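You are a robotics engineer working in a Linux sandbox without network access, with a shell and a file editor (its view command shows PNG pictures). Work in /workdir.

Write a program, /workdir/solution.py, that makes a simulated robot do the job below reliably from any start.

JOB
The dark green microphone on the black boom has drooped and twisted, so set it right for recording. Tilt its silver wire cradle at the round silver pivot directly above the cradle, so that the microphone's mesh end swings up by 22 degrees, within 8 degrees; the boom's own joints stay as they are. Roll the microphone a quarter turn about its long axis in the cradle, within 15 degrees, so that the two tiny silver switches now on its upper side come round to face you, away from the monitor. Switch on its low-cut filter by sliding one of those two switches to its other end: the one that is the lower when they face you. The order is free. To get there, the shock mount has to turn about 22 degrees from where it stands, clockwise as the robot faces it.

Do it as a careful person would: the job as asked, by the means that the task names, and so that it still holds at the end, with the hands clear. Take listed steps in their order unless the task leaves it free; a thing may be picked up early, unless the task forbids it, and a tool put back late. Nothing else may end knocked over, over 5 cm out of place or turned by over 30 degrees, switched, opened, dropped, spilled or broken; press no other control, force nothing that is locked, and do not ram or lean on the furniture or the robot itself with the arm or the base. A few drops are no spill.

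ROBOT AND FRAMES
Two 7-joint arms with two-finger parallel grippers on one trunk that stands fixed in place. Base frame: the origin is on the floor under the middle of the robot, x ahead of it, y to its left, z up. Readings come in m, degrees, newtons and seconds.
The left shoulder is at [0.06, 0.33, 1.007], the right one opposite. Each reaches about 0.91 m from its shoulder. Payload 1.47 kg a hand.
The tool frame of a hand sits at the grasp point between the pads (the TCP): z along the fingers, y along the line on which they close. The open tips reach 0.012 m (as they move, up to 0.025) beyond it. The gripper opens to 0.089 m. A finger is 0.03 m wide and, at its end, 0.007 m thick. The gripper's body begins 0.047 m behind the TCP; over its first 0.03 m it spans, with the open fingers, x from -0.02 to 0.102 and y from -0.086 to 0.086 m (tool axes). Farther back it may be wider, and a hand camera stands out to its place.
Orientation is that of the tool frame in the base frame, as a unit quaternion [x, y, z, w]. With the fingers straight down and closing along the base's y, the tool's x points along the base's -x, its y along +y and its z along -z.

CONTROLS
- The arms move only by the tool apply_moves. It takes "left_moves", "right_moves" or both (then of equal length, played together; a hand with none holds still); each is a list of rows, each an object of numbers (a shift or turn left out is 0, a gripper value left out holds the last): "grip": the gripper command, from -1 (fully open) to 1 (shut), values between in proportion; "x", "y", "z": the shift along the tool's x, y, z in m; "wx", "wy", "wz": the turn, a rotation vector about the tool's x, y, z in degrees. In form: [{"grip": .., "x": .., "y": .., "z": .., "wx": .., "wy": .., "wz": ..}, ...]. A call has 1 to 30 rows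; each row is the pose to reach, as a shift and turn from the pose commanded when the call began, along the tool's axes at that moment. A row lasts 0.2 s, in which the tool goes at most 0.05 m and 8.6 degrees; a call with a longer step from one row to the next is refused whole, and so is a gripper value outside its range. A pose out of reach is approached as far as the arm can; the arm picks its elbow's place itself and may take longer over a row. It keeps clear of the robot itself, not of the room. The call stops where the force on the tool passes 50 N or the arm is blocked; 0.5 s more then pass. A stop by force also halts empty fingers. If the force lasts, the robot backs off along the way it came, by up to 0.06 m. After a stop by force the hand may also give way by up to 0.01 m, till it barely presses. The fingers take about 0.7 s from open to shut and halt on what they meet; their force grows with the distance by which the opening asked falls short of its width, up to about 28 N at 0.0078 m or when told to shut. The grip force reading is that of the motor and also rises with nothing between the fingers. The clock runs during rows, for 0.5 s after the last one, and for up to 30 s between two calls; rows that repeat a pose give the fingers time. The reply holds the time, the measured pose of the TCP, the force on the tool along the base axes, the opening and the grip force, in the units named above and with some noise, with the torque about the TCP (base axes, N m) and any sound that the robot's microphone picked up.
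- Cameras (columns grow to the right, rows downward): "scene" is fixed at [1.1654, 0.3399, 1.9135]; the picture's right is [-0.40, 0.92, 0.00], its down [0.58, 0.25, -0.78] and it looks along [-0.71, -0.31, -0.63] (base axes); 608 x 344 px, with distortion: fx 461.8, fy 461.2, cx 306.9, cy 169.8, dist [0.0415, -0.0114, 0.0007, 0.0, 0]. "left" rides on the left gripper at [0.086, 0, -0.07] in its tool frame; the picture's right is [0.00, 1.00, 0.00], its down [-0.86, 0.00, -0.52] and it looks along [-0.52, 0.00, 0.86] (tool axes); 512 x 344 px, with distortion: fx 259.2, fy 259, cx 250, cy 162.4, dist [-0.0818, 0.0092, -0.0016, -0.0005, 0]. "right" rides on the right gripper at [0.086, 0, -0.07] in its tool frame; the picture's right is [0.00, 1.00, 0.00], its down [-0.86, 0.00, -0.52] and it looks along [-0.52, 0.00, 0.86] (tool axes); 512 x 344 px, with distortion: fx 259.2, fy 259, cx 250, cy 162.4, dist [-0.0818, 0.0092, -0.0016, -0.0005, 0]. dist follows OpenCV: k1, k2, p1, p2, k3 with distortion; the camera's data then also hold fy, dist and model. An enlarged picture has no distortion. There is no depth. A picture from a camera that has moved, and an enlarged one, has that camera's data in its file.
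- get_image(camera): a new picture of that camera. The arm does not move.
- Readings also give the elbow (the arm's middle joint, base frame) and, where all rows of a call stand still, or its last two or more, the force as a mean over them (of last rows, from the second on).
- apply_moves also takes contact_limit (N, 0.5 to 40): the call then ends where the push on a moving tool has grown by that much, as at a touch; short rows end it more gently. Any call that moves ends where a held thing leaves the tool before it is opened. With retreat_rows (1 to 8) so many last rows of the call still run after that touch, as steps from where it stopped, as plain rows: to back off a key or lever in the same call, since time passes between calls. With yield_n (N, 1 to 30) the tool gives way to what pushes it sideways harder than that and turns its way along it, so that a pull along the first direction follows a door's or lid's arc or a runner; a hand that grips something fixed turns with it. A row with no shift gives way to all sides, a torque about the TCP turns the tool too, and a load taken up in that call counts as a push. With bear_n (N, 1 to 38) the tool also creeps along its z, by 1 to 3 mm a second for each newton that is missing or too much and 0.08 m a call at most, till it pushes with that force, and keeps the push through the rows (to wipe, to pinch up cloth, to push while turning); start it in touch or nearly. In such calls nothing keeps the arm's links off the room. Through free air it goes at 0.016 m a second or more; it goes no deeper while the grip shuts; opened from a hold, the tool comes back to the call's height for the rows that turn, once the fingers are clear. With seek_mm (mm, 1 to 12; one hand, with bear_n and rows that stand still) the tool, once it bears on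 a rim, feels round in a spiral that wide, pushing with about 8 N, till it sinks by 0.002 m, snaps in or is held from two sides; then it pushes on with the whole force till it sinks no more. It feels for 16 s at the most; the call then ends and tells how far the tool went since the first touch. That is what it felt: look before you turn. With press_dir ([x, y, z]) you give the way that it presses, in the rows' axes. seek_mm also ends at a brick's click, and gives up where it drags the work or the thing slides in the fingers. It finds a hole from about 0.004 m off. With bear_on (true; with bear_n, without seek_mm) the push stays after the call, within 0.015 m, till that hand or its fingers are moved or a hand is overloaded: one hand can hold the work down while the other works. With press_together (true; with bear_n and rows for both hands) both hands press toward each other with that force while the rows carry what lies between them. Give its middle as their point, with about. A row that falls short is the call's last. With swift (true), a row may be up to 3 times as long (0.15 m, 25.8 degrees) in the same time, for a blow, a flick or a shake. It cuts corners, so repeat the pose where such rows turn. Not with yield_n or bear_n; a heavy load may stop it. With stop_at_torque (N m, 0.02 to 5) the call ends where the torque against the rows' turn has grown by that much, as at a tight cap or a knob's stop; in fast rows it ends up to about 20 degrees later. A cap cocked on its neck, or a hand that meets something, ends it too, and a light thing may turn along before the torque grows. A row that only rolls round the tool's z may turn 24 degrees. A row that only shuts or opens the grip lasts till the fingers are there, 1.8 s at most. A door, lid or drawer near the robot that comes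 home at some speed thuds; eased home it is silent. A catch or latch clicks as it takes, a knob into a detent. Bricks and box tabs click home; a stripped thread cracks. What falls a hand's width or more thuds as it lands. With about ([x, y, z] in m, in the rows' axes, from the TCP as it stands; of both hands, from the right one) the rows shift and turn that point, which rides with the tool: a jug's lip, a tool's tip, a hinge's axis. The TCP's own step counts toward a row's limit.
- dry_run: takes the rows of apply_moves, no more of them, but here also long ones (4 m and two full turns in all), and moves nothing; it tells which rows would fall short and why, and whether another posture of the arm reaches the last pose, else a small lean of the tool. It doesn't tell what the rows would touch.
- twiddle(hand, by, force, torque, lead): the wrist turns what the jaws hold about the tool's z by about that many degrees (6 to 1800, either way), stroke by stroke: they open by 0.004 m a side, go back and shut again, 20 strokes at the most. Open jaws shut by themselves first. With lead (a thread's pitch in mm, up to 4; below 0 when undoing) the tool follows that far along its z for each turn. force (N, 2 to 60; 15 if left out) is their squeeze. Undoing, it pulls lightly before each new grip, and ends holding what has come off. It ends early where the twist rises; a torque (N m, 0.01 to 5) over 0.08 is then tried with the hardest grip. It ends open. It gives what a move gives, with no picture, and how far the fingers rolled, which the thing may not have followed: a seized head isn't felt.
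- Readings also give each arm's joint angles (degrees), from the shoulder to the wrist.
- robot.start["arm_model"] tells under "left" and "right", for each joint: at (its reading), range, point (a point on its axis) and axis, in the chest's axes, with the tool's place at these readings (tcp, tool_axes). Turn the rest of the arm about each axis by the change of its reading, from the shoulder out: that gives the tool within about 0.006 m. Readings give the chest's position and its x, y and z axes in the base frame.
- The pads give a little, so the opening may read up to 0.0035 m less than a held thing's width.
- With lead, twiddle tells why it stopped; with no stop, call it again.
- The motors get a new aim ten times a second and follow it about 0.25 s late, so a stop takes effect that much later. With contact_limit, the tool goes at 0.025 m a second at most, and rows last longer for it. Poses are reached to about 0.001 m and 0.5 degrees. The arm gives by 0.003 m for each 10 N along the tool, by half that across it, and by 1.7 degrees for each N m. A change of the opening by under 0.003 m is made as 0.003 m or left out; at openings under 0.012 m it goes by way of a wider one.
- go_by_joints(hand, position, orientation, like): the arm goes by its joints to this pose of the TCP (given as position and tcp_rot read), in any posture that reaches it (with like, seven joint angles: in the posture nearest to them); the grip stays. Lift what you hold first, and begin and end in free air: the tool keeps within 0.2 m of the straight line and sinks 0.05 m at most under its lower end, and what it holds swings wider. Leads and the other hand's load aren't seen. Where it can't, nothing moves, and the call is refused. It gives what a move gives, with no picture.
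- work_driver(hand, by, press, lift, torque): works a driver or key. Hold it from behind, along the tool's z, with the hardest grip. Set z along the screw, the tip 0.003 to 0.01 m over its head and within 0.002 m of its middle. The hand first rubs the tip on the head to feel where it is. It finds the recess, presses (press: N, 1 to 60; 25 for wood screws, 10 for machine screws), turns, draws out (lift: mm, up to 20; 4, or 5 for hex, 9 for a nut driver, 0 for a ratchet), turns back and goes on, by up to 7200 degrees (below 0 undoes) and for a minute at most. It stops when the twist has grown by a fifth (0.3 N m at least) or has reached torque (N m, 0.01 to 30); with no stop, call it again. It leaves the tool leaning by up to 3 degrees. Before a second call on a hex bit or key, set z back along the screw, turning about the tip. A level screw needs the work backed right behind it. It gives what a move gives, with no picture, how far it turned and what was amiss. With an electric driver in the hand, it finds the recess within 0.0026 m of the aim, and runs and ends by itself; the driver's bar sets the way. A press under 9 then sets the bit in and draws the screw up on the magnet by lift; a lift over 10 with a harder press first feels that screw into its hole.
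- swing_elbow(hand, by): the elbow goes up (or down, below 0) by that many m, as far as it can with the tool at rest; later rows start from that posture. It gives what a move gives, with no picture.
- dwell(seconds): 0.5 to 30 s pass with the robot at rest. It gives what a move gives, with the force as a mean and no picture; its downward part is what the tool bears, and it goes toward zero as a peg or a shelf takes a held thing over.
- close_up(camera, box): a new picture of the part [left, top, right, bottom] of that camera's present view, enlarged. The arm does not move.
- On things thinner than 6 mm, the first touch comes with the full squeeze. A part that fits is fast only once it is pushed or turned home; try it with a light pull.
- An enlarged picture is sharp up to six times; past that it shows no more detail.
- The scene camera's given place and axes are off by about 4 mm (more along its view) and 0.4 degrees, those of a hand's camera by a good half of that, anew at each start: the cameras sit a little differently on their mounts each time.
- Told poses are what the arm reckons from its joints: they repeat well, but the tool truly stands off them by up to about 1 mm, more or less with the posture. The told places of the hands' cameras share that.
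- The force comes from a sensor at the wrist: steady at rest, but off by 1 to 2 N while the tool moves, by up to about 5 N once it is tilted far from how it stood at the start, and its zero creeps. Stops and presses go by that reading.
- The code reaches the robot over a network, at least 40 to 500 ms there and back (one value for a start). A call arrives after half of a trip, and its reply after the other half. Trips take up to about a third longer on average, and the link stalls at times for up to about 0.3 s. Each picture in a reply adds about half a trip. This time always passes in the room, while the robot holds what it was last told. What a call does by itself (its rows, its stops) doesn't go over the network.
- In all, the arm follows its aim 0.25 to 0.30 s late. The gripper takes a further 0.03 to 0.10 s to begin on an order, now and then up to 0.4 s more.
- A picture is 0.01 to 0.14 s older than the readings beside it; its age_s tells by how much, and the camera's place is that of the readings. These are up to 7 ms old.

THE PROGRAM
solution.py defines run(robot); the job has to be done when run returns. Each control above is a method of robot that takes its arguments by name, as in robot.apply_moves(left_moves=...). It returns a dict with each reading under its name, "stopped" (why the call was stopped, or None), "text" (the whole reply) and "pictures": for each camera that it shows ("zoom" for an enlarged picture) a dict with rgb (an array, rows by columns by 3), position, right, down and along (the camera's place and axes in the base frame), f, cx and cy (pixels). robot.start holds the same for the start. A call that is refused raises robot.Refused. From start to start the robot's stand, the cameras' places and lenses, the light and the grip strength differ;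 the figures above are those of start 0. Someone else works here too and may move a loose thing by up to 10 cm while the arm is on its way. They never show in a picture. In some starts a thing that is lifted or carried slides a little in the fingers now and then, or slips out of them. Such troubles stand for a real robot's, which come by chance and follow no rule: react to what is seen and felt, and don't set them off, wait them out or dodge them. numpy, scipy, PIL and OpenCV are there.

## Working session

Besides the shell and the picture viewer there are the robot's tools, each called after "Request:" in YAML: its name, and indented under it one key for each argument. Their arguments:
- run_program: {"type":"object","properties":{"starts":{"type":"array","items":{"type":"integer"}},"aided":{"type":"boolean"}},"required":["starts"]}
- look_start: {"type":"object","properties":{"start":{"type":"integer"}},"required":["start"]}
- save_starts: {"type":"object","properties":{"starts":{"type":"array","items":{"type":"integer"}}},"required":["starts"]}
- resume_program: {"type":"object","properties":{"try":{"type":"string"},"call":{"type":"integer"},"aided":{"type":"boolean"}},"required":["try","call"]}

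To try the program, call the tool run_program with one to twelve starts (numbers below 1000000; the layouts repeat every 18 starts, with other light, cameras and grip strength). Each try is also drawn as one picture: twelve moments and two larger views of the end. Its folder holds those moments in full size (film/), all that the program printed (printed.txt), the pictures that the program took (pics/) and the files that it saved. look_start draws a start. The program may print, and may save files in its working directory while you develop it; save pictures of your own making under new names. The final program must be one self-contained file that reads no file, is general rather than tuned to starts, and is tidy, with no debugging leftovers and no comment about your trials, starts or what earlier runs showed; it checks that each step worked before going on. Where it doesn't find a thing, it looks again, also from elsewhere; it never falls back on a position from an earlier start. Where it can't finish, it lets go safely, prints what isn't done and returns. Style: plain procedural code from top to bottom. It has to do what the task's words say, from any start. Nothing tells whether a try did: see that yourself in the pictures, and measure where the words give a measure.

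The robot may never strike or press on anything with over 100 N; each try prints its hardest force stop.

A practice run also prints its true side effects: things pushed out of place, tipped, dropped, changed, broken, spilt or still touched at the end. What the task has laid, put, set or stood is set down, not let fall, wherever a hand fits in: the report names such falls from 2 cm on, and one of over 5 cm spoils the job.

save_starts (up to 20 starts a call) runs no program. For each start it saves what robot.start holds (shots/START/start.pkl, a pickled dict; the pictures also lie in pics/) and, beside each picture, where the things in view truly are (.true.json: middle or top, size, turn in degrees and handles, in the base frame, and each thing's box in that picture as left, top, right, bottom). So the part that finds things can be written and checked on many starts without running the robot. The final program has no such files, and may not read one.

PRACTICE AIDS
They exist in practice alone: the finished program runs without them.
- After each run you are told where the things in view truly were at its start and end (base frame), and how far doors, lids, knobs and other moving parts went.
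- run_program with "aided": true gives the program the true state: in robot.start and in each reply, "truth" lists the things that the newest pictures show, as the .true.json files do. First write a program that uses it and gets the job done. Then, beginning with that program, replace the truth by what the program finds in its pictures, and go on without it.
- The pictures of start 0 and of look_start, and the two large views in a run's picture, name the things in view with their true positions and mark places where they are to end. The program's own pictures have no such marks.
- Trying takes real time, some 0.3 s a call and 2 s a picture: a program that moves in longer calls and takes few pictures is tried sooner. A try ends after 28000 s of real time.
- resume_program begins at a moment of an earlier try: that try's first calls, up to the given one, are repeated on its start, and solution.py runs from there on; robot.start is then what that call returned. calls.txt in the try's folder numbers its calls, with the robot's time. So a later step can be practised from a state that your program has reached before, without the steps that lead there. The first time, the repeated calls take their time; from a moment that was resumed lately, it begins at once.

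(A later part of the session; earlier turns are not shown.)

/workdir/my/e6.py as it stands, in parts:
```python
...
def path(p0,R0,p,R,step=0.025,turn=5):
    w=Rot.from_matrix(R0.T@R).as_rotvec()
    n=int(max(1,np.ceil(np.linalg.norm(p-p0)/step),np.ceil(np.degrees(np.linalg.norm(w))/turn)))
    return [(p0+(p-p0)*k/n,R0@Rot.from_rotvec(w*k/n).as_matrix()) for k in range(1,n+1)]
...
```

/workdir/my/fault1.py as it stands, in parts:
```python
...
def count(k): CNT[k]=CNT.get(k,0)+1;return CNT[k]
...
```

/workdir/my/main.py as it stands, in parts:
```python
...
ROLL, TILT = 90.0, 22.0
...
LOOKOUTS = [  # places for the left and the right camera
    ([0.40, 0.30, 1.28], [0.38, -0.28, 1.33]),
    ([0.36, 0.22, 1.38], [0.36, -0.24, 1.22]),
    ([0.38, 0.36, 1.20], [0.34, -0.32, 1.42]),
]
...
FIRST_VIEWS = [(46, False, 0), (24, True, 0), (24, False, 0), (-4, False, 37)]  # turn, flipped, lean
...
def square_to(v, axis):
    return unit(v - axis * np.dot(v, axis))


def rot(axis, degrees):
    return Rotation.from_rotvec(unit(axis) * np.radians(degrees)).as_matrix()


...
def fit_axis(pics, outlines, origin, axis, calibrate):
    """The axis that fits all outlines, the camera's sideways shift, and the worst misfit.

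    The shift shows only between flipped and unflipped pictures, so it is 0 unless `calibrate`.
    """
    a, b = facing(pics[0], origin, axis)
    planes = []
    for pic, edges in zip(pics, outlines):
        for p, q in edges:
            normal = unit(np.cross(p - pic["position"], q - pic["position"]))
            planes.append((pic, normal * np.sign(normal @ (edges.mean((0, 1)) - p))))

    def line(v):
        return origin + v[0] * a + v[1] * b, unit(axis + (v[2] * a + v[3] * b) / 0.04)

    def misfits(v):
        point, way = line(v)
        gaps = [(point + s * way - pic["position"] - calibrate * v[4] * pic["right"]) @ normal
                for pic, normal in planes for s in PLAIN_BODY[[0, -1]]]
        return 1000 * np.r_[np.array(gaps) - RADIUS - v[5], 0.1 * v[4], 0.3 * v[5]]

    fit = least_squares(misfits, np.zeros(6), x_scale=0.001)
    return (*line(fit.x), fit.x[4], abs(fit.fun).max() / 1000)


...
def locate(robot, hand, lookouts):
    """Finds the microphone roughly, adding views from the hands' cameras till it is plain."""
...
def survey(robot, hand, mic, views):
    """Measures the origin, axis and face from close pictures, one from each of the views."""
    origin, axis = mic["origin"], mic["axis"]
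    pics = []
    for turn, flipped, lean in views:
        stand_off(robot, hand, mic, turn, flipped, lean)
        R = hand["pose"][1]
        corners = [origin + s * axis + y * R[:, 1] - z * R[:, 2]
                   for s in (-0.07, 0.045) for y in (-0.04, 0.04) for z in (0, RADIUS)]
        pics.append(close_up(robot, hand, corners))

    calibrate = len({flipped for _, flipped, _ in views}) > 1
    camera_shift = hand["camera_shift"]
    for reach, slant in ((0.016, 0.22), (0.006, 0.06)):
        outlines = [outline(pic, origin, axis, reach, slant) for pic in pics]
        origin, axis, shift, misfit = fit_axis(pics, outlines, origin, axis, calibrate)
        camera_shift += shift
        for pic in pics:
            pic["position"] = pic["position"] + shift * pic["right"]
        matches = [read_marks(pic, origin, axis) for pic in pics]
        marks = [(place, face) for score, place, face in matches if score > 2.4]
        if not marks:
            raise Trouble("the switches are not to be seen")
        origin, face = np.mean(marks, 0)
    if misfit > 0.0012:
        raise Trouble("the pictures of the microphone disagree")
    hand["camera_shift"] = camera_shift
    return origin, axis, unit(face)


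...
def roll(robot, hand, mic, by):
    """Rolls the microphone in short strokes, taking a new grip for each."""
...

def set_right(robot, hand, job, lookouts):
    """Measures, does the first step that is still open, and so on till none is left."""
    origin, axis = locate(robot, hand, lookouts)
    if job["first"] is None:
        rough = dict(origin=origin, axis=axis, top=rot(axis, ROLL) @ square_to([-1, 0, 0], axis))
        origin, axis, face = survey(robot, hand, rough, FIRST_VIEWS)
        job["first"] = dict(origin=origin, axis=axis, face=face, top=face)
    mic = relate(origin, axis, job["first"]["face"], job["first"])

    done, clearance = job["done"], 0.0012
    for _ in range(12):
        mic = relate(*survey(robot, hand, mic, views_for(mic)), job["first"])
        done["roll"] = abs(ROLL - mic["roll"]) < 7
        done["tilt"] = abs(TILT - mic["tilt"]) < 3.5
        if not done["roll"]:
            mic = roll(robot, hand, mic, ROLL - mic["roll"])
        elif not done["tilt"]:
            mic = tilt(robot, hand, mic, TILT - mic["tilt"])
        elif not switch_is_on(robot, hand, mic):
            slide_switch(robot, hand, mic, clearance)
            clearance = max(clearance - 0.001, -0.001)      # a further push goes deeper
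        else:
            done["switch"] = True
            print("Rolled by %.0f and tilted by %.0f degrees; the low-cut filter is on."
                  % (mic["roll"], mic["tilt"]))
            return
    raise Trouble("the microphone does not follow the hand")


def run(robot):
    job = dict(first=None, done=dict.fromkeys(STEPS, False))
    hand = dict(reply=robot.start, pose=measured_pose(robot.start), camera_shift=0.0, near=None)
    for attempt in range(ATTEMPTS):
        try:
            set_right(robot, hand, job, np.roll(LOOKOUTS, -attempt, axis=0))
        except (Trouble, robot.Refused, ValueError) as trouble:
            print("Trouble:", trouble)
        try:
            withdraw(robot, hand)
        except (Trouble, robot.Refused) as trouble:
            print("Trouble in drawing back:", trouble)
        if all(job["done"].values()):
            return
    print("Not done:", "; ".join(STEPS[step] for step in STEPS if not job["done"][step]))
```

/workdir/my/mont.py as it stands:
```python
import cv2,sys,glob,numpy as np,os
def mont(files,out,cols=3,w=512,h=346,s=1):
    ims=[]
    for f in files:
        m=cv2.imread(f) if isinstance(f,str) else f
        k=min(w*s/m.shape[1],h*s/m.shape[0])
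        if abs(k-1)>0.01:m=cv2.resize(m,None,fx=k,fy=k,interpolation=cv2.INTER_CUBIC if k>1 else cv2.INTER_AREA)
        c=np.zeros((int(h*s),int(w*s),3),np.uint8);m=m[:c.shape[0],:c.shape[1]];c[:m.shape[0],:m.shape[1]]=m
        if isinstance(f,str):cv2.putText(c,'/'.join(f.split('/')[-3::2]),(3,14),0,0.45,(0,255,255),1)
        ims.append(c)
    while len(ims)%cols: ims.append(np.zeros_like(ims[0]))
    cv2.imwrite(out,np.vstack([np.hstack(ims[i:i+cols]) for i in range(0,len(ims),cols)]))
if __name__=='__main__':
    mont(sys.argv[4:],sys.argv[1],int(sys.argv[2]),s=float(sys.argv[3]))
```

View /tmp/ol.png

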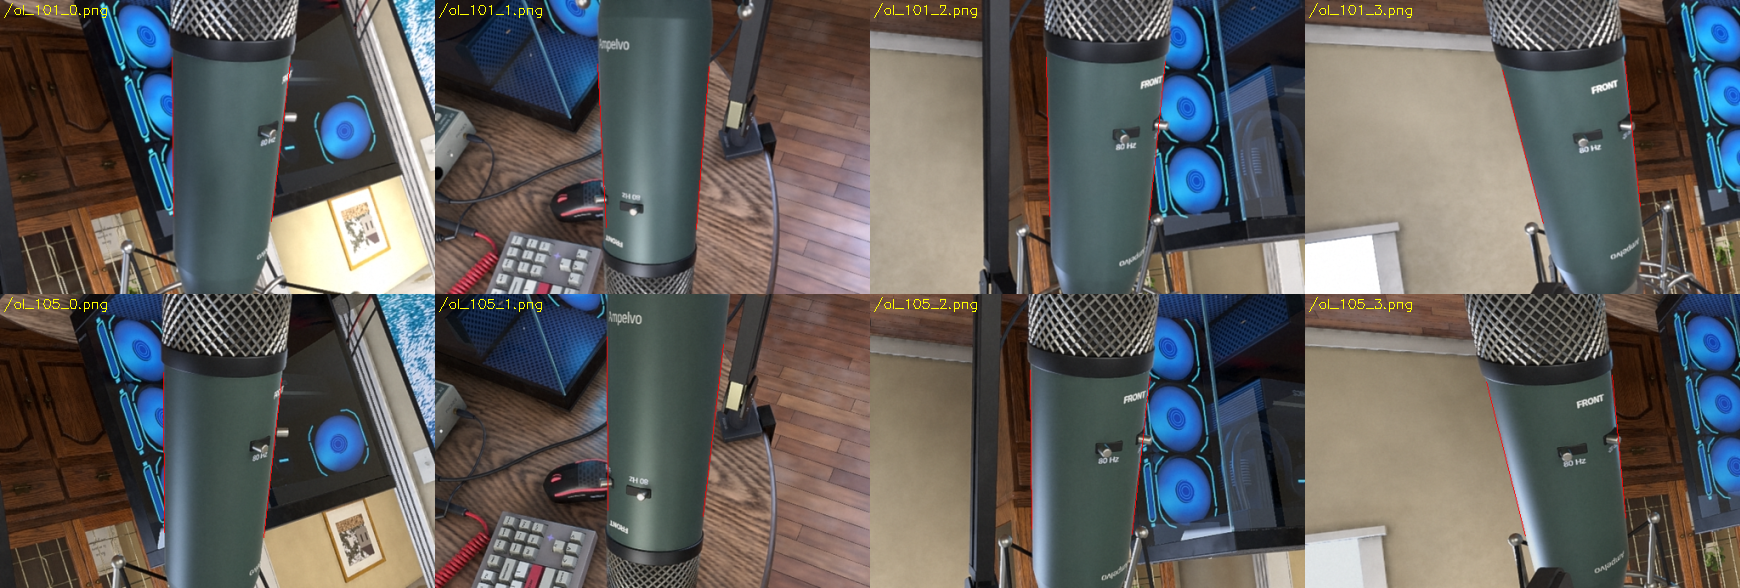

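```bash
cd /workdir && python3 - <<'EOF'
s=open('my/main.py').read()
def rep(a,b):
    global s
    assert s.count(a)==1,a
    s=s.replace(a,b)
rep("the camera's sideways shift, and the worst misfit.","the camera's sideways shift, and the mean misfit.")
rep("abs(fit.fun).max() / 1000)","np.sqrt(np.mean(fit.fun ** 2)) / 1000)")
rep("if misfit > 0.0012:","if misfit > 0.0008:")
rep('''def set_right(robot, hand, job, lookouts):
    """Measures, does the first step that is still open, and so on till none is left."""
    origin, axis = locate(robot, hand, lookouts)
    if job["first"] is None:
        rough = dict(origin=origin, axis=axis, top=rot(axis, ROLL) @ square_to([-1, 0, 0], axis))
        origin, axis, face = survey(robot, hand, rough, FIRST_VIEWS)
''','''def set_right(robot, hand, job, attempt):
    """Measures, does the first step that is still open, and so on till none is left.

    Each attempt begins by looking from other places than the one before.
    """
    origin, axis = locate(robot, hand, np.roll(LOOKOUTS, -attempt, axis=0))
    if job["first"] is None:
        top = rot(axis, ROLL - 3 * attempt) @ square_to([-1, 0, 0], axis)
        origin, axis, face = survey(robot, hand, dict(origin=origin, axis=axis, top=top), FIRST_VIEWS)
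''')
rep("set_right(robot, hand, job, np.roll(LOOKOUTS, -attempt, axis=0))","set_right(robot, hand, job, attempt)")
open('my/main.py','w').write(s)
EOF
awk 'length>104' my/main.py; cp my/main.py solution.py; python3 -c "import sys;sys.path.insert(0,'/workdir');import solution"; diff my/main_v1.py solution.py; python3 my/t10.py 'runs/018_*' 4 | cut -c1-10
```

```text
47a48
> FIRST_VIEWS = [(46, False, 0), (24, True, 0), (24, False, 0), (-4, False, 37)]  # turn, flipped, lean
201c202
< def outline(pic, origin, axis, reach, lean):
---
> def outline(pic, origin, axis, reach, slant):
204c205
<     They are sought within `reach` of where they are expected, at slopes of up to `lean`.
---
>     They are sought within `reach` of where they are expected, at slopes of up to `slant`.
210c211
<     offsets, slopes = np.arange(-0.05, 0.05, step), np.arange(-lean, lean + 1e-6, 0.004)
---
>     offsets, slopes = np.arange(-0.05, 0.05, step), np.arange(-slant, slant + 1e-6, 0.004)
246c247
<     """The axis that fits all outlines, the camera's sideways shift, and the worst misfit.
---
>     """The axis that fits all outlines, the camera's sideways shift, and the mean misfit.
267c268
<     return (*line(fit.x), fit.x[4], abs(fit.fun).max() / 1000)
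---
>     return (*line(fit.x), fit.x[4], np.sqrt(np.mean(fit.fun ** 2)) / 1000)
389,390c390,394
< def stand_off(robot, hand, mic, turn, flipped=False):
<     """Brings the hand to face the body from that side, clear of it."""
---
> def stand_off(robot, hand, mic, turn, flipped=False, lean=0):
>     """Brings the hand to face the body from that side, clear of it.
> 
>     Leaning its wrist back toward the robot, it can see farther round than it could point.
>     """
391a396
>     R = rot(mic["axis"], -lean) @ R
452c457
<     """Measures the origin, axis and face from close pictures, taken at each (turn, flipped)."""
---
>     """Measures the origin, axis and face from close pictures, one from each of the views."""
455,456c460,461
<     for turn, flipped in views:
<         stand_off(robot, hand, mic, turn, flipped)
---
>     for turn, flipped, lean in views:
>         stand_off(robot, hand, mic, turn, flipped, lean)
462c467
<     calibrate = len({flipped for _, flipped in views}) > 1
---
>     calibrate = len({flipped for _, flipped, _ in views}) > 1
464,465c469,470
<     for reach, lean in ((0.016, 0.22), (0.006, 0.06)):
<         outlines = [outline(pic, origin, axis, reach, lean) for pic in pics]
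---
>     for reach, slant in ((0.016, 0.22), (0.006, 0.06)):
>         outlines = [outline(pic, origin, axis, reach, slant) for pic in pics]
475c480
<     if misfit > 0.0012:
---
>     if misfit > 0.0008:
484,485c489,490
<         return [(TILT_GRIP_TURN, True), (ROLL + SLOT_TURN, True)]
<     return [(ROLL_GRIP_TURN - STROKE / 2, False), (ROLL_GRIP_TURN + STROKE / 2, False)]
---
>         return [(TILT_GRIP_TURN, True, 0), (ROLL + SLOT_TURN, True, 0)]
>     return [(ROLL_GRIP_TURN - STROKE / 2, False, 0), (ROLL_GRIP_TURN + STROKE / 2, False, 0)]
560,562c565,570
< def set_right(robot, hand, job, lookouts):
<     """Measures, does the first step that is still open, and so on till none is left."""
<     origin, axis = locate(robot, hand, lookouts)
---
> def set_right(robot, hand, job, attempt):
>     """Measures, does the first step that is still open, and so on till none is left.
> 
>     Each attempt begins by looking from other places than the one before.
>     """
>     origin, axis = locate(robot, hand, np.roll(LOOKOUTS, -attempt, axis=0))
564,565c572,573
<         rough = dict(origin=origin, axis=axis, top=square_to([0, 0, 1], axis))
<         origin, axis, face = survey(robot, hand, rough, [(35, False), (12, True), (12, False)])
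---
>         top = rot(axis, ROLL - 3 * attempt) @ square_to([-1, 0, 0], axis)
>         origin, axis, face = survey(robot, hand, dict(origin=origin, axis=axis, top=top), FIRST_VIEWS)
594c602
<             set_right(robot, hand, job, np.roll(LOOKOUTS, -attempt, axis=0))
---
>             set_right(robot, hand, job, attempt)
101 0.31 [
105 0.34 [
112 0.12 [
```

Request:
run_program:
  starts: [126,127,128,129,130,131,132,133,134,135,136,139]

```text
start 126: the program ran to its end; ended at 161 s after 72 calls; force stops 0; side effects: none; picture: runs/019_start126/film.png
truly, at the start (base frame, m): shock mount middle [0.755, -0.095, 1.276], turned to 22.0 degrees (shut -25.0, open 25.0); microphone middle [0.728, -0.016, 1.165], turned to 90.0 degrees (shut -90.0, open 90.0)
truly, at the end (base frame, m): shock mount middle [0.751, -0.069, 1.274], turned to 0.4 degrees (shut -25.0, open 25.0); microphone middle [0.724, 0.046, 1.201], turned to 2.2 degrees (shut -90.0, open 90.0); low cut switch middle [0.7, 0.043, 1.208], slid to 0.003 (shut -0.003, open 0.003); pad switch middle [0.707, 0.05, 1.219], slid to -0.003 (shut -0.003, open 0.003); boom head middle [0.791, -0.089, 1.393], turned to -0.3 degrees (shut -25.0, open 25.0); microphone cable middle [0.771, -0.154, 1.374]
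truly, parts that move: shock mount turns from -25 (shut) to 25 (open) degrees: 22 at the start, 0.3 to 22.1 on the way, 0.4 at the end; microphone turns from -90 (shut) to 90 (open) degrees: 90 at the start, 1.2 to 90 on the way, 2.2 at the end; upper boom arm turns from -40 (shut) to 60 (open) degrees: 0 at the start, 0 to 0.4 on the way, 0.4 at the end; boom head turns from -25 (shut) to 25 (open) degrees: -0 at the start, -0.3 to -0 on the way, -0.3 at the end; low cut switch slides from -3 (shut) to 3 (open) mm: -3 at the start, -3 to 3 on the way, 3 at the end; pad switch slides from -3 (shut) to 3 (open) mm: -3 at the start, -3 to -3 on the way, -3 at the end; lower boom arm turns from -50 (shut) to 45 (open) degrees: 0 at the start, -0.1 to 0 on the way, -0.1 at the end; function key slides from 0 (shut) to 4 (open) mm: -0 at the start, -0 to -0 on the way, -0 at the end
Rolled by 88 and tilted by 22 degrees; the low-cut filter is on.

start 127: the program ran to its end; ended at 144 s after 72 calls; force stops 0; side effects: none; picture: runs/019_start127/film.png
truly, at the start (base frame, m): shock mount middle [0.705, -0.145, 1.276], turned to 22.0 degrees (shut -25.0, open 25.0); microphone middle [0.678, -0.066, 1.165], turned to 90.0 degrees (shut -90.0, open 90.0); upper boom arm middle [0.748, -0.353, 1.348], turned to 0.0 degrees (shut -40.0, open 60.0); microphone cable middle [0.723, -0.203, 1.386]
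truly, at the end (base frame, m): shock mount middle [0.7, -0.118, 1.274], turned to 0.3 degrees (shut -25.0, open 25.0); microphone middle [0.673, -0.003, 1.201], turned to 0.2 degrees (shut -90.0, open 90.0); low cut switch middle [0.649, -0.007, 1.207], slid to 0.003 (shut -0.003, open 0.003); pad switch middle [0.655, 0.001, 1.218], slid to -0.003 (shut -0.003, open 0.003); boom head middle [0.74, -0.138, 1.392], turned to -0.2 degrees (shut -25.0, open 25.0); microphone cable middle [0.72, -0.203, 1.373]; upper boom arm middle [0.748, -0.352, 1.349], turned to 0.4 degrees (shut -40.0, open 60.0)
truly, parts that move: shock mount turns from -25 (shut) to 25 (open) degrees: 22 at the start, 0.2 to 22 on the way, 0.3 at the end; microphone turns from -90 (shut) to 90 (open) degrees: 90 at the start, -0.1 to 90 on the way, 0.2 at the end; upper boom arm turns from -40 (shut) to 60 (open) degrees: 0 at the start, 0 to 0.4 on the way, 0.4 at the end; boom head turns from -25 (shut) to 25 (open) degrees: -0 at the start, -0.2 to -0 on the way, -0.2 at the end; low cut switch slides from -3 (shut) to 3 (open) mm: -3 at the start, -3 to 3 on the way, 3 at the end; pad switch slides from -3 (shut) to 3 (open) mm: -3 at the start, -3 to -3 on the way, -3 at the end; lower boom arm turns from -50 (shut) to 45 (open) degrees: 0 at the start, -0.1 to 0 on the way, -0.1 at the end; function key slides from 0 (shut) to 4 (open) mm: -0 at the start, -0 to -0 on the way, -0 at the end
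Rolled by 91 and tilted by 22 degrees; the low-cut filter is on.

start 128: the program ran to its end; ended at 160 s after 72 calls; force stops 0; side effects: none; picture: runs/019_start128/film.png
truly, at the start (base frame, m): shock mount middle [0.705, -0.095, 1.276], turned to 22.0 degrees (shut -25.0, open 25.0); microphone middle [0.678, -0.016, 1.165], turned to 90.0 degrees (shut -90.0, open 90.0); upper boom arm middle [0.748, -0.303, 1.348], turned to 0.0 degrees (shut -40.0, open 60.0)
truly, at the end (base frame, m): shock mount middle [0.702, -0.068, 1.274], turned to 0.4 degrees (shut -25.0, open 25.0); microphone middle [0.675, 0.047, 1.2], turned to 0.0 degrees (shut -90.0, open 90.0); low cut switch middle [0.652, 0.043, 1.207], slid to 0.003 (shut -0.003, open 0.003); pad switch middle [0.658, 0.051, 1.218], slid to -0.003 (shut -0.003, open 0.003); boom head middle [0.742, -0.088, 1.392], turned to -0.2 degrees (shut -25.0, open 25.0); microphone cable middle [0.722, -0.153, 1.373]; upper boom arm middle [0.748, -0.302, 1.349], turned to 0.4 degrees (shut -40.0, open 60.0)
truly, parts that move: shock mount turns from -25 (shut) to 25 (open) degrees: 22 at the start, 0.4 to 22.1 on the way, 0.4 at the end; microphone turns from -90 (shut) to 90 (open) degrees: 90 at the start, -0.6 to 90 on the way, 0 at the end; upper boom arm turns from -40 (shut) to 60 (open) degrees: 0 at the start, 0 to 0.4 on the way, 0.4 at the end; boom head turns from -25 (shut) to 25 (open) degrees: -0 at the start, -0.2 to -0 on the way, -0.2 at the end; low cut switch slides from -3 (shut) to 3 (open) mm: -3 at the start, -3 to 3 on the way, 3 at the end; pad switch slides from -3 (shut) to 3 (open) mm: -3 at the start, -3 to -3 on the way, -3 at the end;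 lower boom arm turns from -50 (shut) to 45 (open) degrees: 0 at the start, -0.1 to 0 on the way, -0.1 at the end; function key slides from 0 (shut) to 4 (open) mm: -0 at the start, -0 to -0 on the way, -0 at the end
Rolled by 91 and tilted by 22 degrees; the low-cut filter is on.

start 129: the program ran to its end; ended at 142 s after 72 calls; force stops 0; side effects: none; picture: runs/019_start129/film.png
truly, at the start (base frame, m): shock mount middle [0.755, -0.095, 1.276], turned to 22.0 degrees (shut -25.0, open 25.0); microphone middle [0.728, -0.016, 1.165], turned to 90.0 degrees (shut -90.0, open 90.0)
truly, at the end (base frame, m): shock mount middle [0.752, -0.068, 1.274], turned to -0.1 degrees (shut -25.0, open 25.0); microphone middle [0.725, 0.048, 1.201], turned to 0.6 degrees (shut -90.0, open 90.0); low cut switch middle [0.701, 0.044, 1.208], slid to 0.003 (shut -0.003, open 0.003); pad switch middle [0.708, 0.052, 1.219], slid to -0.003 (shut -0.003, open 0.003); boom head middle [0.791, -0.088, 1.392], turned to -0.2 degrees (shut -25.0, open 25.0); microphone cable middle [0.772, -0.153, 1.373]
truly, parts that move: shock mount turns from -25 (shut) to 25 (open) degrees: 22 at the start, -0.1 to 22.1 on the way, -0.1 at the end; microphone turns from -90 (shut) to 90 (open) degrees: 90 at the start, 0.5 to 90 on the way, 0.6 at the end; upper boom arm turns from -40 (shut) to 60 (open) degrees: 0 at the start, 0 to 0.4 on the way, 0.4 at the end; boom head turns from -25 (shut) to 25 (open) degrees: -0 at the start, -0.2 to -0 on the way, -0.2 at the end; low cut switch slides from -3 (shut) to 3 (open) mm: -3 at the start, -3 to 3 on the way, 3 at the end; pad switch slides from -3 (shut) to 3 (open) mm: -3 at the start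, -3 to -3 on the way, -3 at the end; lower boom arm turns from -50 (shut) to 45 (open) degrees: 0 at the start, -0.1 to 0 on the way, -0.1 at the end; function key slides from 0 (shut) to 4 (open) mm: -0 at the start, -0 to -0 on the way, -0 at the end
Rolled by 91 and tilted by 22 degrees; the low-cut filter is on.

start 130: the program ran to its end; ended at 147 s after 72 calls; force stops 0; side effects: none; picture: runs/019_start130/film.png
truly, at the start (base frame, m): shock mount middle [0.705, -0.145, 1.276], turned to 22.0 degrees (shut -25.0, open 25.0); microphone middle [0.678, -0.066, 1.165], turned to 90.0 degrees (shut -90.0, open 90.0); upper boom arm middle [0.748, -0.353, 1.348], turned to 0.0 degrees (shut -40.0, open 60.0); microphone cable middle [0.723, -0.203, 1.386]
truly, at the end (base frame, m): shock mount middle [0.701, -0.117, 1.276], turned to 0.7 degrees (shut -25.0, open 25.0); microphone middle [0.674, -0.003, 1.203], turned to 0.6 degrees (shut -90.0, open 90.0); low cut switch middle [0.65, -0.006, 1.21], slid to 0.003 (shut -0.003, open 0.003); pad switch middle [0.657, 0.001, 1.22], slid to -0.003 (shut -0.003, open 0.003); boom head middle [0.741, -0.137, 1.394], turned to -0.1 degrees (shut -25.0, open 25.0); microphone cable middle [0.721, -0.202, 1.375]; upper boom arm middle [0.748, -0.351, 1.351], turned to 0.8 degrees (shut -40.0, open 60.0)
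truly, parts that move: shock mount turns from -25 (shut) to 25 (open) degrees: 22 at the start, 0.7 to 22 on the way, 0.7 at the end; microphone turns from -90 (shut) to 90 (open) degrees: 90 at the start, 0.1 to 90 on the way, 0.6 at the end; upper boom arm turns from -40 (shut) to 60 (open) degrees: 0 at the start, 0 to 0.8 on the way, 0.8 at the end; boom head turns from -25 (shut) to 25 (open) degrees: -0 at the start, -0.2 to -0 on the way, -0.1 at the end; low cut switch slides from -3 (shut) to 3 (open) mm: -3 at the start, -3 to 3 on the way, 3 at the end; pad switch slides from -3 (shut) to 3 (open) mm: -3 at the start, -3 to -3 on the way, -3 at the end; lower boom arm turns from -50 (shut) to 45 (open) degrees: 0 at the start, -0.2 to 0 on the way, -0.2 at the end; function key slides from 0 (shut) to 4 (open) mm: -0 at the start, -0 to -0 on the way, -0 at the end
Rolled by 91 and tilted by 22 degrees; the low-cut filter is on.

start 131: the program ran to its end; ended at 148 s after 72 calls; force stops 0; side effects: none; picture: runs/019_start131/film.png
truly, at the start (base frame, m): shock mount middle [0.705, -0.095, 1.276], turned to 22.0 degrees (shut -25.0, open 25.0); microphone middle [0.678, -0.016, 1.165], turned to 90.0 degrees (shut -90.0, open 90.0); upper boom arm middle [0.748, -0.303, 1.348], turned to 0.0 degrees (shut -40.0, open 60.0)
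truly, at the end (base frame, m): shock mount middle [0.702, -0.068, 1.274], turned to 0.3 degrees (shut -25.0, open 25.0); microphone middle [0.674, 0.047, 1.201], turned to 1.1 degrees (shut -90.0, open 90.0); low cut switch middle [0.651, 0.044, 1.208], slid to 0.003 (shut -0.003, open 0.003); pad switch middle [0.657, 0.051, 1.219], slid to -0.003 (shut -0.003, open 0.003); boom head middle [0.741, -0.088, 1.393], turned to -0.2 degrees (shut -25.0, open 25.0); microphone cable middle [0.721, -0.153, 1.374]; upper boom arm middle [0.748, -0.302, 1.35], turned to 0.5 degrees (shut -40.0, open 60.0)
truly, parts that move: shock mount turns from -25 (shut) to 25 (open) degrees: 22 at the start, 0.3 to 22 on the way, 0.3 at the end; microphone turns from -90 (shut) to 90 (open) degrees: 90 at the start, 0.4 to 90 on the way, 1.1 at the end; upper boom arm turns from -40 (shut) to 60 (open) degrees: 0 at the start, 0 to 0.5 on the way, 0.5 at the end; boom head turns from -25 (shut) to 25 (open) degrees: -0 at the start, -0.2 to -0 on the way, -0.2 at the end; low cut switch slides from -3 (shut) to 3 (open) mm: -3 at the start, -3 to 3 on the way, 3 at the end; pad switch slides from -3 (shut) to 3 (open) mm: -3 at the start, -3 to -3 on the way, -3 at the end; lower boom arm turns from -50 (shut) to 45 (open) degrees: 0 at the start, -0.1 to 0 on the way, -0.1 at the end; function key slides from 0 (shut) to 4 (open) mm: -0 at the start, -0 to -0 on the way, -0 at the end
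Rolled by 90 and tilted by 22 degrees; the low-cut filter is on.

start 132: the program ran to its end; ended at 158 s after 72 calls; force stops 0; side effects: none; picture: runs/019_start132/film.png
truly, at the start (base frame, m): shock mount middle [0.755, -0.095, 1.276], turned to 22.0 degrees (shut -25.0, open 25.0); microphone middle [0.728, -0.016, 1.165], turned to 90.0 degrees (shut -90.0, open 90.0)
truly, at the end (base frame, m): shock mount middle [0.753, -0.068, 1.273], turned to 0.1 degrees (shut -25.0, open 25.0); microphone middle [0.726, 0.048, 1.199], turned to -1.2 degrees (shut -90.0, open 90.0); low cut switch middle [0.702, 0.044, 1.206], slid to 0.003 (shut -0.003, open 0.003); pad switch middle [0.708, 0.051, 1.217], slid to -0.003 (shut -0.003, open 0.003); boom head middle [0.792, -0.087, 1.391], turned to -0.2 degrees (shut -25.0, open 25.0); microphone cable middle [0.772, -0.152, 1.372]
truly, parts that move: shock mount turns from -25 (shut) to 25 (open) degrees: 22 at the start, 0.1 to 22 on the way, 0.1 at the end; microphone turns from -90 (shut) to 90 (open) degrees: 90 at the start, -1.2 to 90 on the way, -1.2 at the end; upper boom arm turns from -40 (shut) to 60 (open) degrees: 0 at the start, 0 to 0.3 on the way, 0.3 at the end; boom head turns from -25 (shut) to 25 (open) degrees: -0 at the start, -0.2 to -0 on the way, -0.2 at the end; low cut switch slides from -3 (shut) to 3 (open) mm: -3 at the start, -3 to 3 on the way, 3 at the end; pad switch slides from -3 (shut) to 3 (open) mm: -3 at the start, -3 to -3 on the way, -3 at the end; lower boom arm turns from -50 (shut) to 45 (open) degrees: 0 at the start, -0.1 to 0 on the way, -0.1 at the end; function key slides from 0 (shut) to 4 (open) mm: -0 at the start, -0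 to -0 on the way, -0 at the end
Rolled by 93 and tilted by 22 degrees; the low-cut filter is on.

start 133: the program ran to its end; ended at 138 s after 72 calls; force stops 0; side effects: none; picture: runs/019_start133/film.png
truly, at the start (base frame, m): shock mount middle [0.705, -0.145, 1.276], turned to 22.0 degrees (shut -25.0, open 25.0); microphone middle [0.678, -0.066, 1.165], turned to 90.0 degrees (shut -90.0, open 90.0); upper boom arm middle [0.748, -0.353, 1.348], turned to 0.0 degrees (shut -40.0, open 60.0); microphone cable middle [0.723, -0.203, 1.386]
truly, at the end (base frame, m): shock mount middle [0.702, -0.116, 1.274], turned to -0.2 degrees (shut -25.0, open 25.0); microphone middle [0.676, 0.0, 1.202], turned to 0.4 degrees (shut -90.0, open 90.0); low cut switch middle [0.652, -0.004, 1.209], slid to 0.003 (shut -0.003, open 0.003); pad switch middle [0.658, 0.003, 1.22], slid to -0.003 (shut -0.003, open 0.003); boom head middle [0.742, -0.137, 1.392], turned to -0.2 degrees (shut -25.0, open 25.0); microphone cable middle [0.722, -0.202, 1.373]; upper boom arm middle [0.748, -0.351, 1.35], turned to 0.5 degrees (shut -40.0, open 60.0)
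truly, parts that move: shock mount turns from -25 (shut) to 25 (open) degrees: 22 at the start, -0.3 to 22.1 on the way, -0.2 at the end; microphone turns from -90 (shut) to 90 (open) degrees: 90 at the start, 0.1 to 90 on the way, 0.4 at the end; upper boom arm turns from -40 (shut) to 60 (open) degrees: 0 at the start, 0 to 0.5 on the way, 0.5 at the end; boom head turns from -25 (shut) to 25 (open) degrees: -0 at the start, -0.2 to -0 on the way, -0.2 at the end; low cut switch slides from -3 (shut) to 3 (open) mm: -3 at the start, -3 to 3 on the way, 3 at the end; pad switch slides from -3 (shut) to 3 (open) mm: -3 at the start, -3 to -3 on the way, -3 at the end; lower boom arm turns from -50 (shut) to 45 (open) degrees: 0 at the start, -0.1 to 0 on the way, -0.1 at the end; function key slides from 0 (shut) to 4 (open) mm: -0 at the start, -0 to -0 on the way, -0 at the end
Rolled by 91 and tilted by 22 degrees; the low-cut filter is on.

start 134: the program ran to its end; ended at 177 s after 88 calls; force stops 0; side effects: none; picture: runs/019_start134/film.png
truly, at the start (base frame, m): shock mount middle [0.705, -0.095, 1.276], turned to 22.0 degrees (shut -25.0, open 25.0); microphone middle [0.678, -0.016, 1.165], turned to 90.0 degrees (shut -90.0, open 90.0); upper boom arm middle [0.748, -0.303, 1.348], turned to 0.0 degrees (shut -40.0, open 60.0)
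truly, at the end (base frame, m): shock mount middle [0.703, -0.068, 1.274], turned to -0.2 degrees (shut -25.0, open 25.0); microphone middle [0.677, 0.048, 1.202], turned to 0.5 degrees (shut -90.0, open 90.0); low cut switch middle [0.653, 0.045, 1.209], slid to 0.003 (shut -0.003, open 0.003); pad switch middle [0.659, 0.052, 1.22], slid to -0.003 (shut -0.003, open 0.003); boom head middle [0.742, -0.088, 1.393], turned to -0.3 degrees (shut -25.0, open 25.0); microphone cable middle [0.722, -0.153, 1.373]; upper boom arm middle [0.749, -0.302, 1.35], turned to 0.5 degrees (shut -40.0, open 60.0)
truly, parts that move: shock mount turns from -25 (shut) to 25 (open) degrees: 22 at the start, -0.2 to 22.1 on the way, -0.2 at the end; microphone turns from -90 (shut) to 90 (open) degrees: 90 at the start, 0.4 to 90 on the way, 0.5 at the end; upper boom arm turns from -40 (shut) to 60 (open) degrees: 0 at the start, 0 to 0.5 on the way, 0.5 at the end; boom head turns from -25 (shut) to 25 (open) degrees: -0 at the start, -0.3 to -0 on the way, -0.3 at the end; low cut switch slides from -3 (shut) to 3 (open) mm: -3 at the start, -3 to 3 on the way, 3 at the end; pad switch slides from -3 (shut) to 3 (open) mm: -3 at the start, -3 to -3 on the way, -3 at the end; lower boom arm turns from -50 (shut) to 45 (open) degrees: 0 at the start, -0.1 to 0 on the way, -0.1 at the end; function key slides from 0 (shut) to 4 (open) mm: -0 at the start, -0 to -0 on the way, -0 at the end
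Rolled by 91 and tilted by 22 degrees; the low-cut filter is on.

start 135: the program ran to its end; ended at 137 s after 72 calls; force stops 0; side effects: none; picture: runs/019_start135/film.png
truly, at the start (base frame, m): shock mount middle [0.755, -0.095, 1.276], turned to 22.0 degrees (shut -25.0, open 25.0); microphone middle [0.728, -0.016, 1.165], turned to 90.0 degrees (shut -90.0, open 90.0)
truly, at the end (base frame, m): shock mount middle [0.753, -0.067, 1.273], turned to -0.3 degrees (shut -25.0, open 25.0); microphone middle [0.727, 0.049, 1.201], turned to 0.4 degrees (shut -90.0, open 90.0); low cut switch middle [0.703, 0.045, 1.208], slid to 0.003 (shut -0.003, open 0.003); pad switch middle [0.709, 0.052, 1.219], slid to -0.003 (shut -0.003, open 0.003); boom head middle [0.793, -0.088, 1.392], turned to -0.3 degrees (shut -25.0, open 25.0); microphone cable middle [0.773, -0.153, 1.373]
truly, parts that move: shock mount turns from -25 (shut) to 25 (open) degrees: 22 at the start, -0.4 to 22.1 on the way, -0.3 at the end; microphone turns from -90 (shut) to 90 (open) degrees: 90 at the start, -0.1 to 90 on the way, 0.4 at the end; upper boom arm turns from -40 (shut) to 60 (open) degrees: 0 at the start, 0 to 0.4 on the way, 0.4 at the end; boom head turns from -25 (shut) to 25 (open) degrees: -0 at the start, -0.3 to -0 on the way, -0.3 at the end; low cut switch slides from -3 (shut) to 3 (open) mm: -3 at the start, -3 to 3 on the way, 3 at the end; pad switch slides from -3 (shut) to 3 (open) mm: -3 at the start, -3 to -3 on the way, -3 at the end; lower boom arm turns from -50 (shut) to 45 (open) degrees: 0 at the start, -0.1 to 0 on the way, -0.1 at the end; function key slides from 0 (shut) to 4 (open) mm: -0 at the start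, -0 to -0 on the way, -0 at the end
Rolled by 91 and tilted by 22 degrees; the low-cut filter is on.

start 136: the program ran to its end; ended at 162 s after 72 calls; force stops 0; side effects: none; picture: runs/019_start136/film.png
truly, at the start (base frame, m): shock mount middle [0.705, -0.145, 1.276], turned to 22.0 degrees (shut -25.0, open 25.0); microphone middle [0.678, -0.066, 1.165], turned to 90.0 degrees (shut -90.0, open 90.0); upper boom arm middle [0.748, -0.353, 1.348], turned to 0.0 degrees (shut -40.0, open 60.0); microphone cable middle [0.723, -0.203, 1.386]
truly, at the end (base frame, m): shock mount middle [0.704, -0.118, 1.274], turned to 0.3 degrees (shut -25.0, open 25.0); microphone middle [0.677, -0.002, 1.201], turned to -0.8 degrees (shut -90.0, open 90.0); low cut switch middle [0.653, -0.006, 1.208], slid to 0.003 (shut -0.003, open 0.003); pad switch middle [0.66, 0.001, 1.219], slid to -0.003 (shut -0.003, open 0.003); boom head middle [0.743, -0.138, 1.393], turned to -0.1 degrees (shut -25.0, open 25.0); microphone cable middle [0.723, -0.203, 1.374]; upper boom arm middle [0.749, -0.352, 1.35], turned to 0.5 degrees (shut -40.0, open 60.0)
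truly, parts that move: shock mount turns from -25 (shut) to 25 (open) degrees: 22 at the start, 0.3 to 22.1 on the way, 0.3 at the end; microphone turns from -90 (shut) to 90 (open) degrees: 90 at the start, -0.9 to 90 on the way, -0.8 at the end; upper boom arm turns from -40 (shut) to 60 (open) degrees: 0 at the start, 0 to 0.5 on the way, 0.5 at the end; boom head turns from -25 (shut) to 25 (open) degrees: -0 at the start, -0.2 to -0 on the way, -0.1 at the end; low cut switch slides from -3 (shut) to 3 (open) mm: -3 at the start, -3 to 3 on the way, 3 at the end; pad switch slides from -3 (shut) to 3 (open) mm: -3 at the start, -3 to -3 on the way, -3 at the end; lower boom arm turns from -50 (shut) to 45 (open) degrees: 0 at the start, -0.1 to 0 on the way, -0.1 at the end; function key slides from 0 (shut) to 4 (open) mm: -0 at the start, -0 to -0 on the way, -0 at the end
Rolled by 92 and tilted by 22 degrees; the low-cut filter is on.

start 139: the program ran to its end; ended at 142 s after 72 calls; force stops 0; side effects: none; picture: runs/019_start139/film.png
truly, at the start (base frame, m): shock mount middle [0.705, -0.095, 1.276], turned to 22.0 degrees (shut -25.0, open 25.0); microphone middle [0.678, -0.016, 1.165], turned to 90.0 degrees (shut -90.0, open 90.0); upper boom arm middle [0.748, -0.303, 1.348], turned to 0.0 degrees (shut -40.0, open 60.0)
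truly, at the end (base frame, m): shock mount middle [0.702, -0.069, 1.275], turned to 1.4 degrees (shut -25.0, open 25.0); microphone middle [0.675, 0.045, 1.199], turned to 2.2 degrees (shut -90.0, open 90.0); low cut switch middle [0.651, 0.041, 1.207], slid to 0.003 (shut -0.003, open 0.003); pad switch middle [0.658, 0.049, 1.218], slid to -0.003 (shut -0.003, open 0.003); boom head middle [0.741, -0.088, 1.393], turned to -0.2 degrees (shut -25.0, open 25.0); microphone cable middle [0.721, -0.153, 1.375]; upper boom arm middle [0.748, -0.302, 1.35], turned to 0.5 degrees (shut -40.0, open 60.0)
truly, parts that move: shock mount turns from -25 (shut) to 25 (open) degrees: 22 at the start, 1.4 to 22 on the way, 1.4 at the end; microphone turns from -90 (shut) to 90 (open) degrees: 90 at the start, 1 to 90 on the way, 2.2 at the end; upper boom arm turns from -40 (shut) to 60 (open) degrees: 0 at the start, 0 to 0.5 on the way, 0.5 at the end; boom head turns from -25 (shut) to 25 (open) degrees: -0 at the start, -0.2 to -0 on the way, -0.2 at the end; low cut switch slides from -3 (shut) to 3 (open) mm: -3 at the start, -3 to 3 on the way, 3 at the end; pad switch slides from -3 (shut) to 3 (open) mm: -3 at the start, -3 to -3 on the way, -3 at the end; lower boom arm turns from -50 (shut) to 45 (open) degrees: 0 at the start, -0.1 to 0 on the way, -0.1 at the end; function key slides from 0 (shut) to 4 (open) mm: -0 at the start, -0 to -0 on the way, -0 at the end
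Rolled by 88 and tilted by 21 degrees; the low-cut filter is on.
```

```bash
cd /workdir && sed -n '48,88p' runs/019_start134/calls.txt | tr '\n' ';'; echo; ls runs/019_start134/pics/*zoom.png | xargs -n1 basename | tr '\n' ' '; F=$(ls runs/019_start134/pics/*zoom.png | tail -9); python3 my/mont.py /tmp/m134.png 3 0.9 $F
```

```text
48 111.1 s apply_moves;49 113.0 s apply_moves;50 117.0 s apply_moves;51 121.2 s apply_moves;52 121.5 s close_up;53 124.3 s apply_moves;54 124.6 s close_up;55 127.3 s apply_moves;56 127.6 s close_up;57 129.4 s apply_moves;58 131.1 s apply_moves;59 132.8 s apply_moves;60 134.6 s apply_moves;61 135.9 s apply_moves;62 137.1 s apply_moves;63 138.3 s apply_moves;64 139.7 s apply_moves;65 141.2 s apply_moves;66 142.8 s apply_moves;67 145.5 s apply_moves;68 145.7 s close_up;69 148.5 s apply_moves;70 148.8 s close_up;71 151.6 s apply_moves;72 151.9 s close_up;73 153.7 s apply_moves;74 155.3 s apply_moves;75 157.0 s apply_moves;76 158.9 s apply_moves;77 160.5 s apply_moves;78 162.0 s apply_moves;79 163.7 s apply_moves;80 166.3 s apply_moves;81 166.6 s close_up;82 169.3 s apply_moves;83 169.6 s close_up;84 172.4 s apply_moves;85 172.7 s close_up;86 173.8 s apply_moves;87 175.7 s apply_moves;88 176.7 s apply_moves;
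012_zoom.png 016_zoom.png 020_zoom.png 022_zoom.png 025_zoom.png 027_zoom.png 054_zoom.png 056_zoom.png 069_zoom.png 072_zoom.png 074_zoom.png 088_zoom.png 091_zoom.png 093_zoom.png 104_zoom.png 106_zoom.png 109_zoom.png 
```

View /tmp/m134.png

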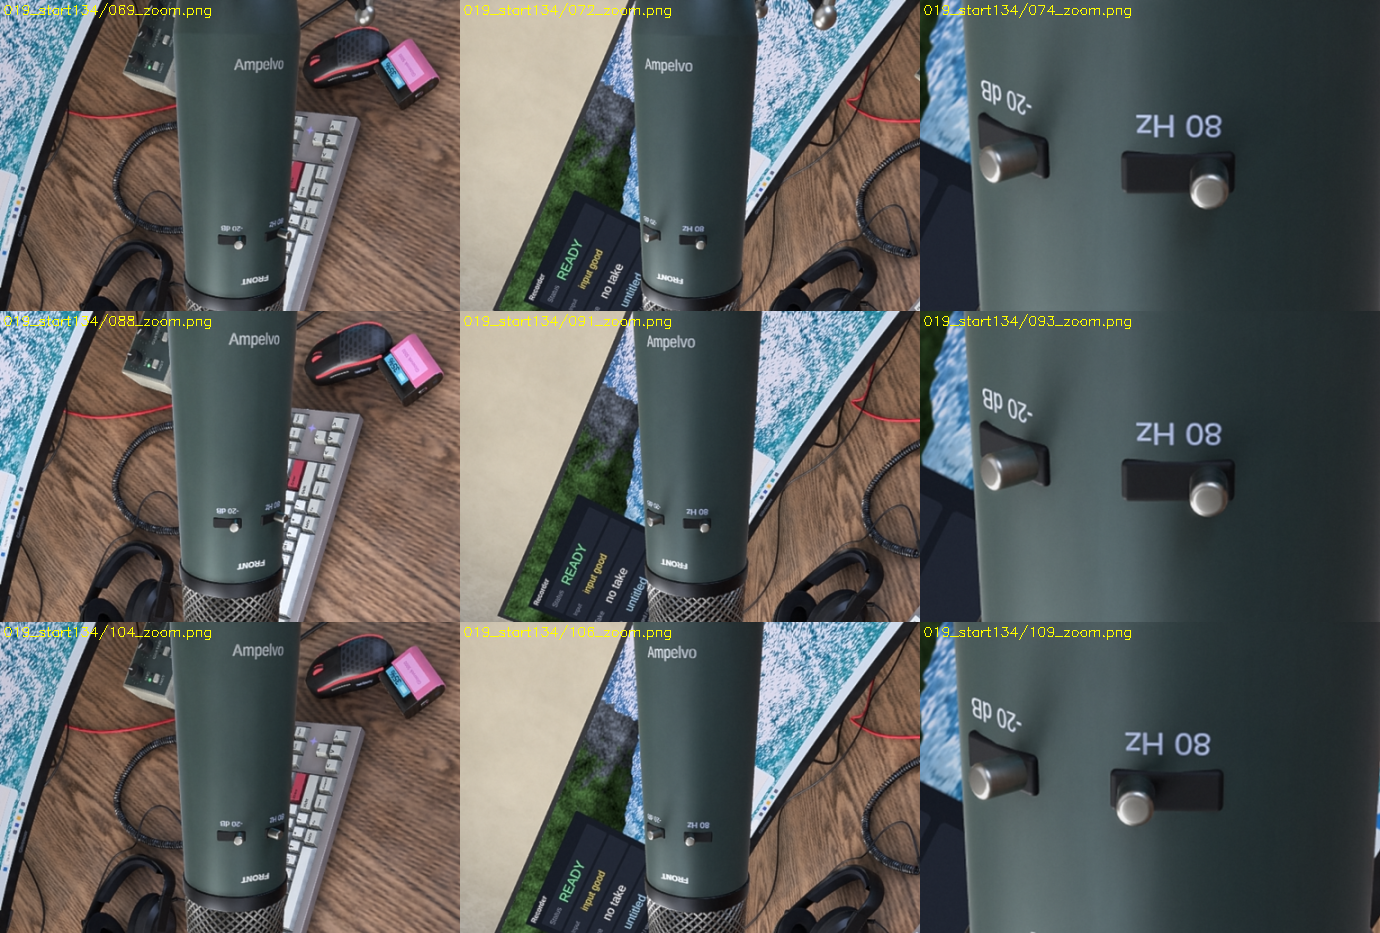

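View /workdir/runs/019_start134/film.png

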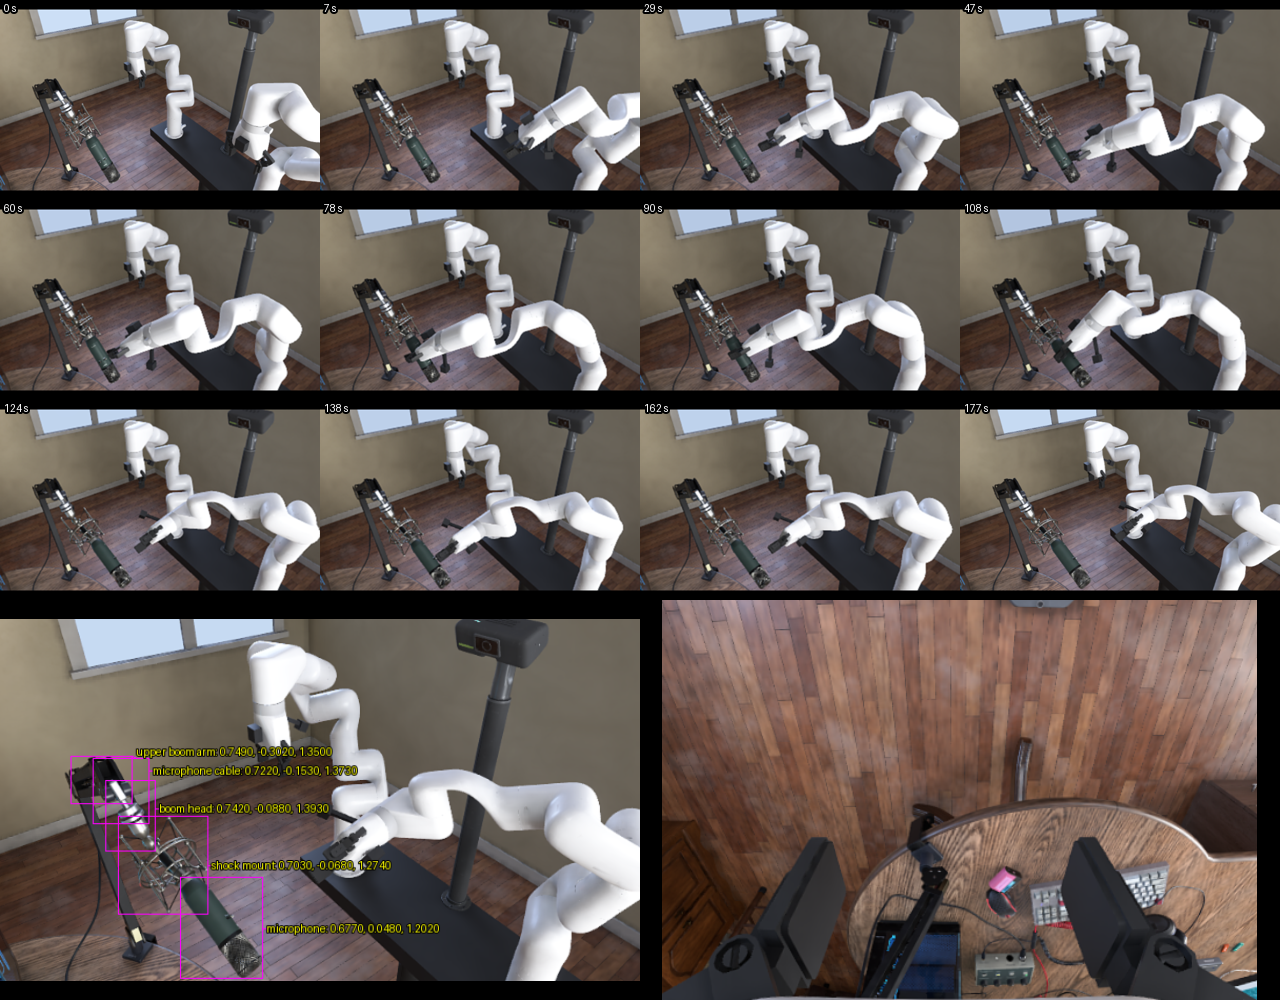

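```bash
cd /workdir && cmp solution.py runs/019_start134/solution.py && echo "solution.py is the version tried" && grep -nE "open\(|pickle|truth|imwrite" solution.py; cat runs/019_*/printed.txt | grep -c Trouble
```

```text
solution.py is the version tried
0
```

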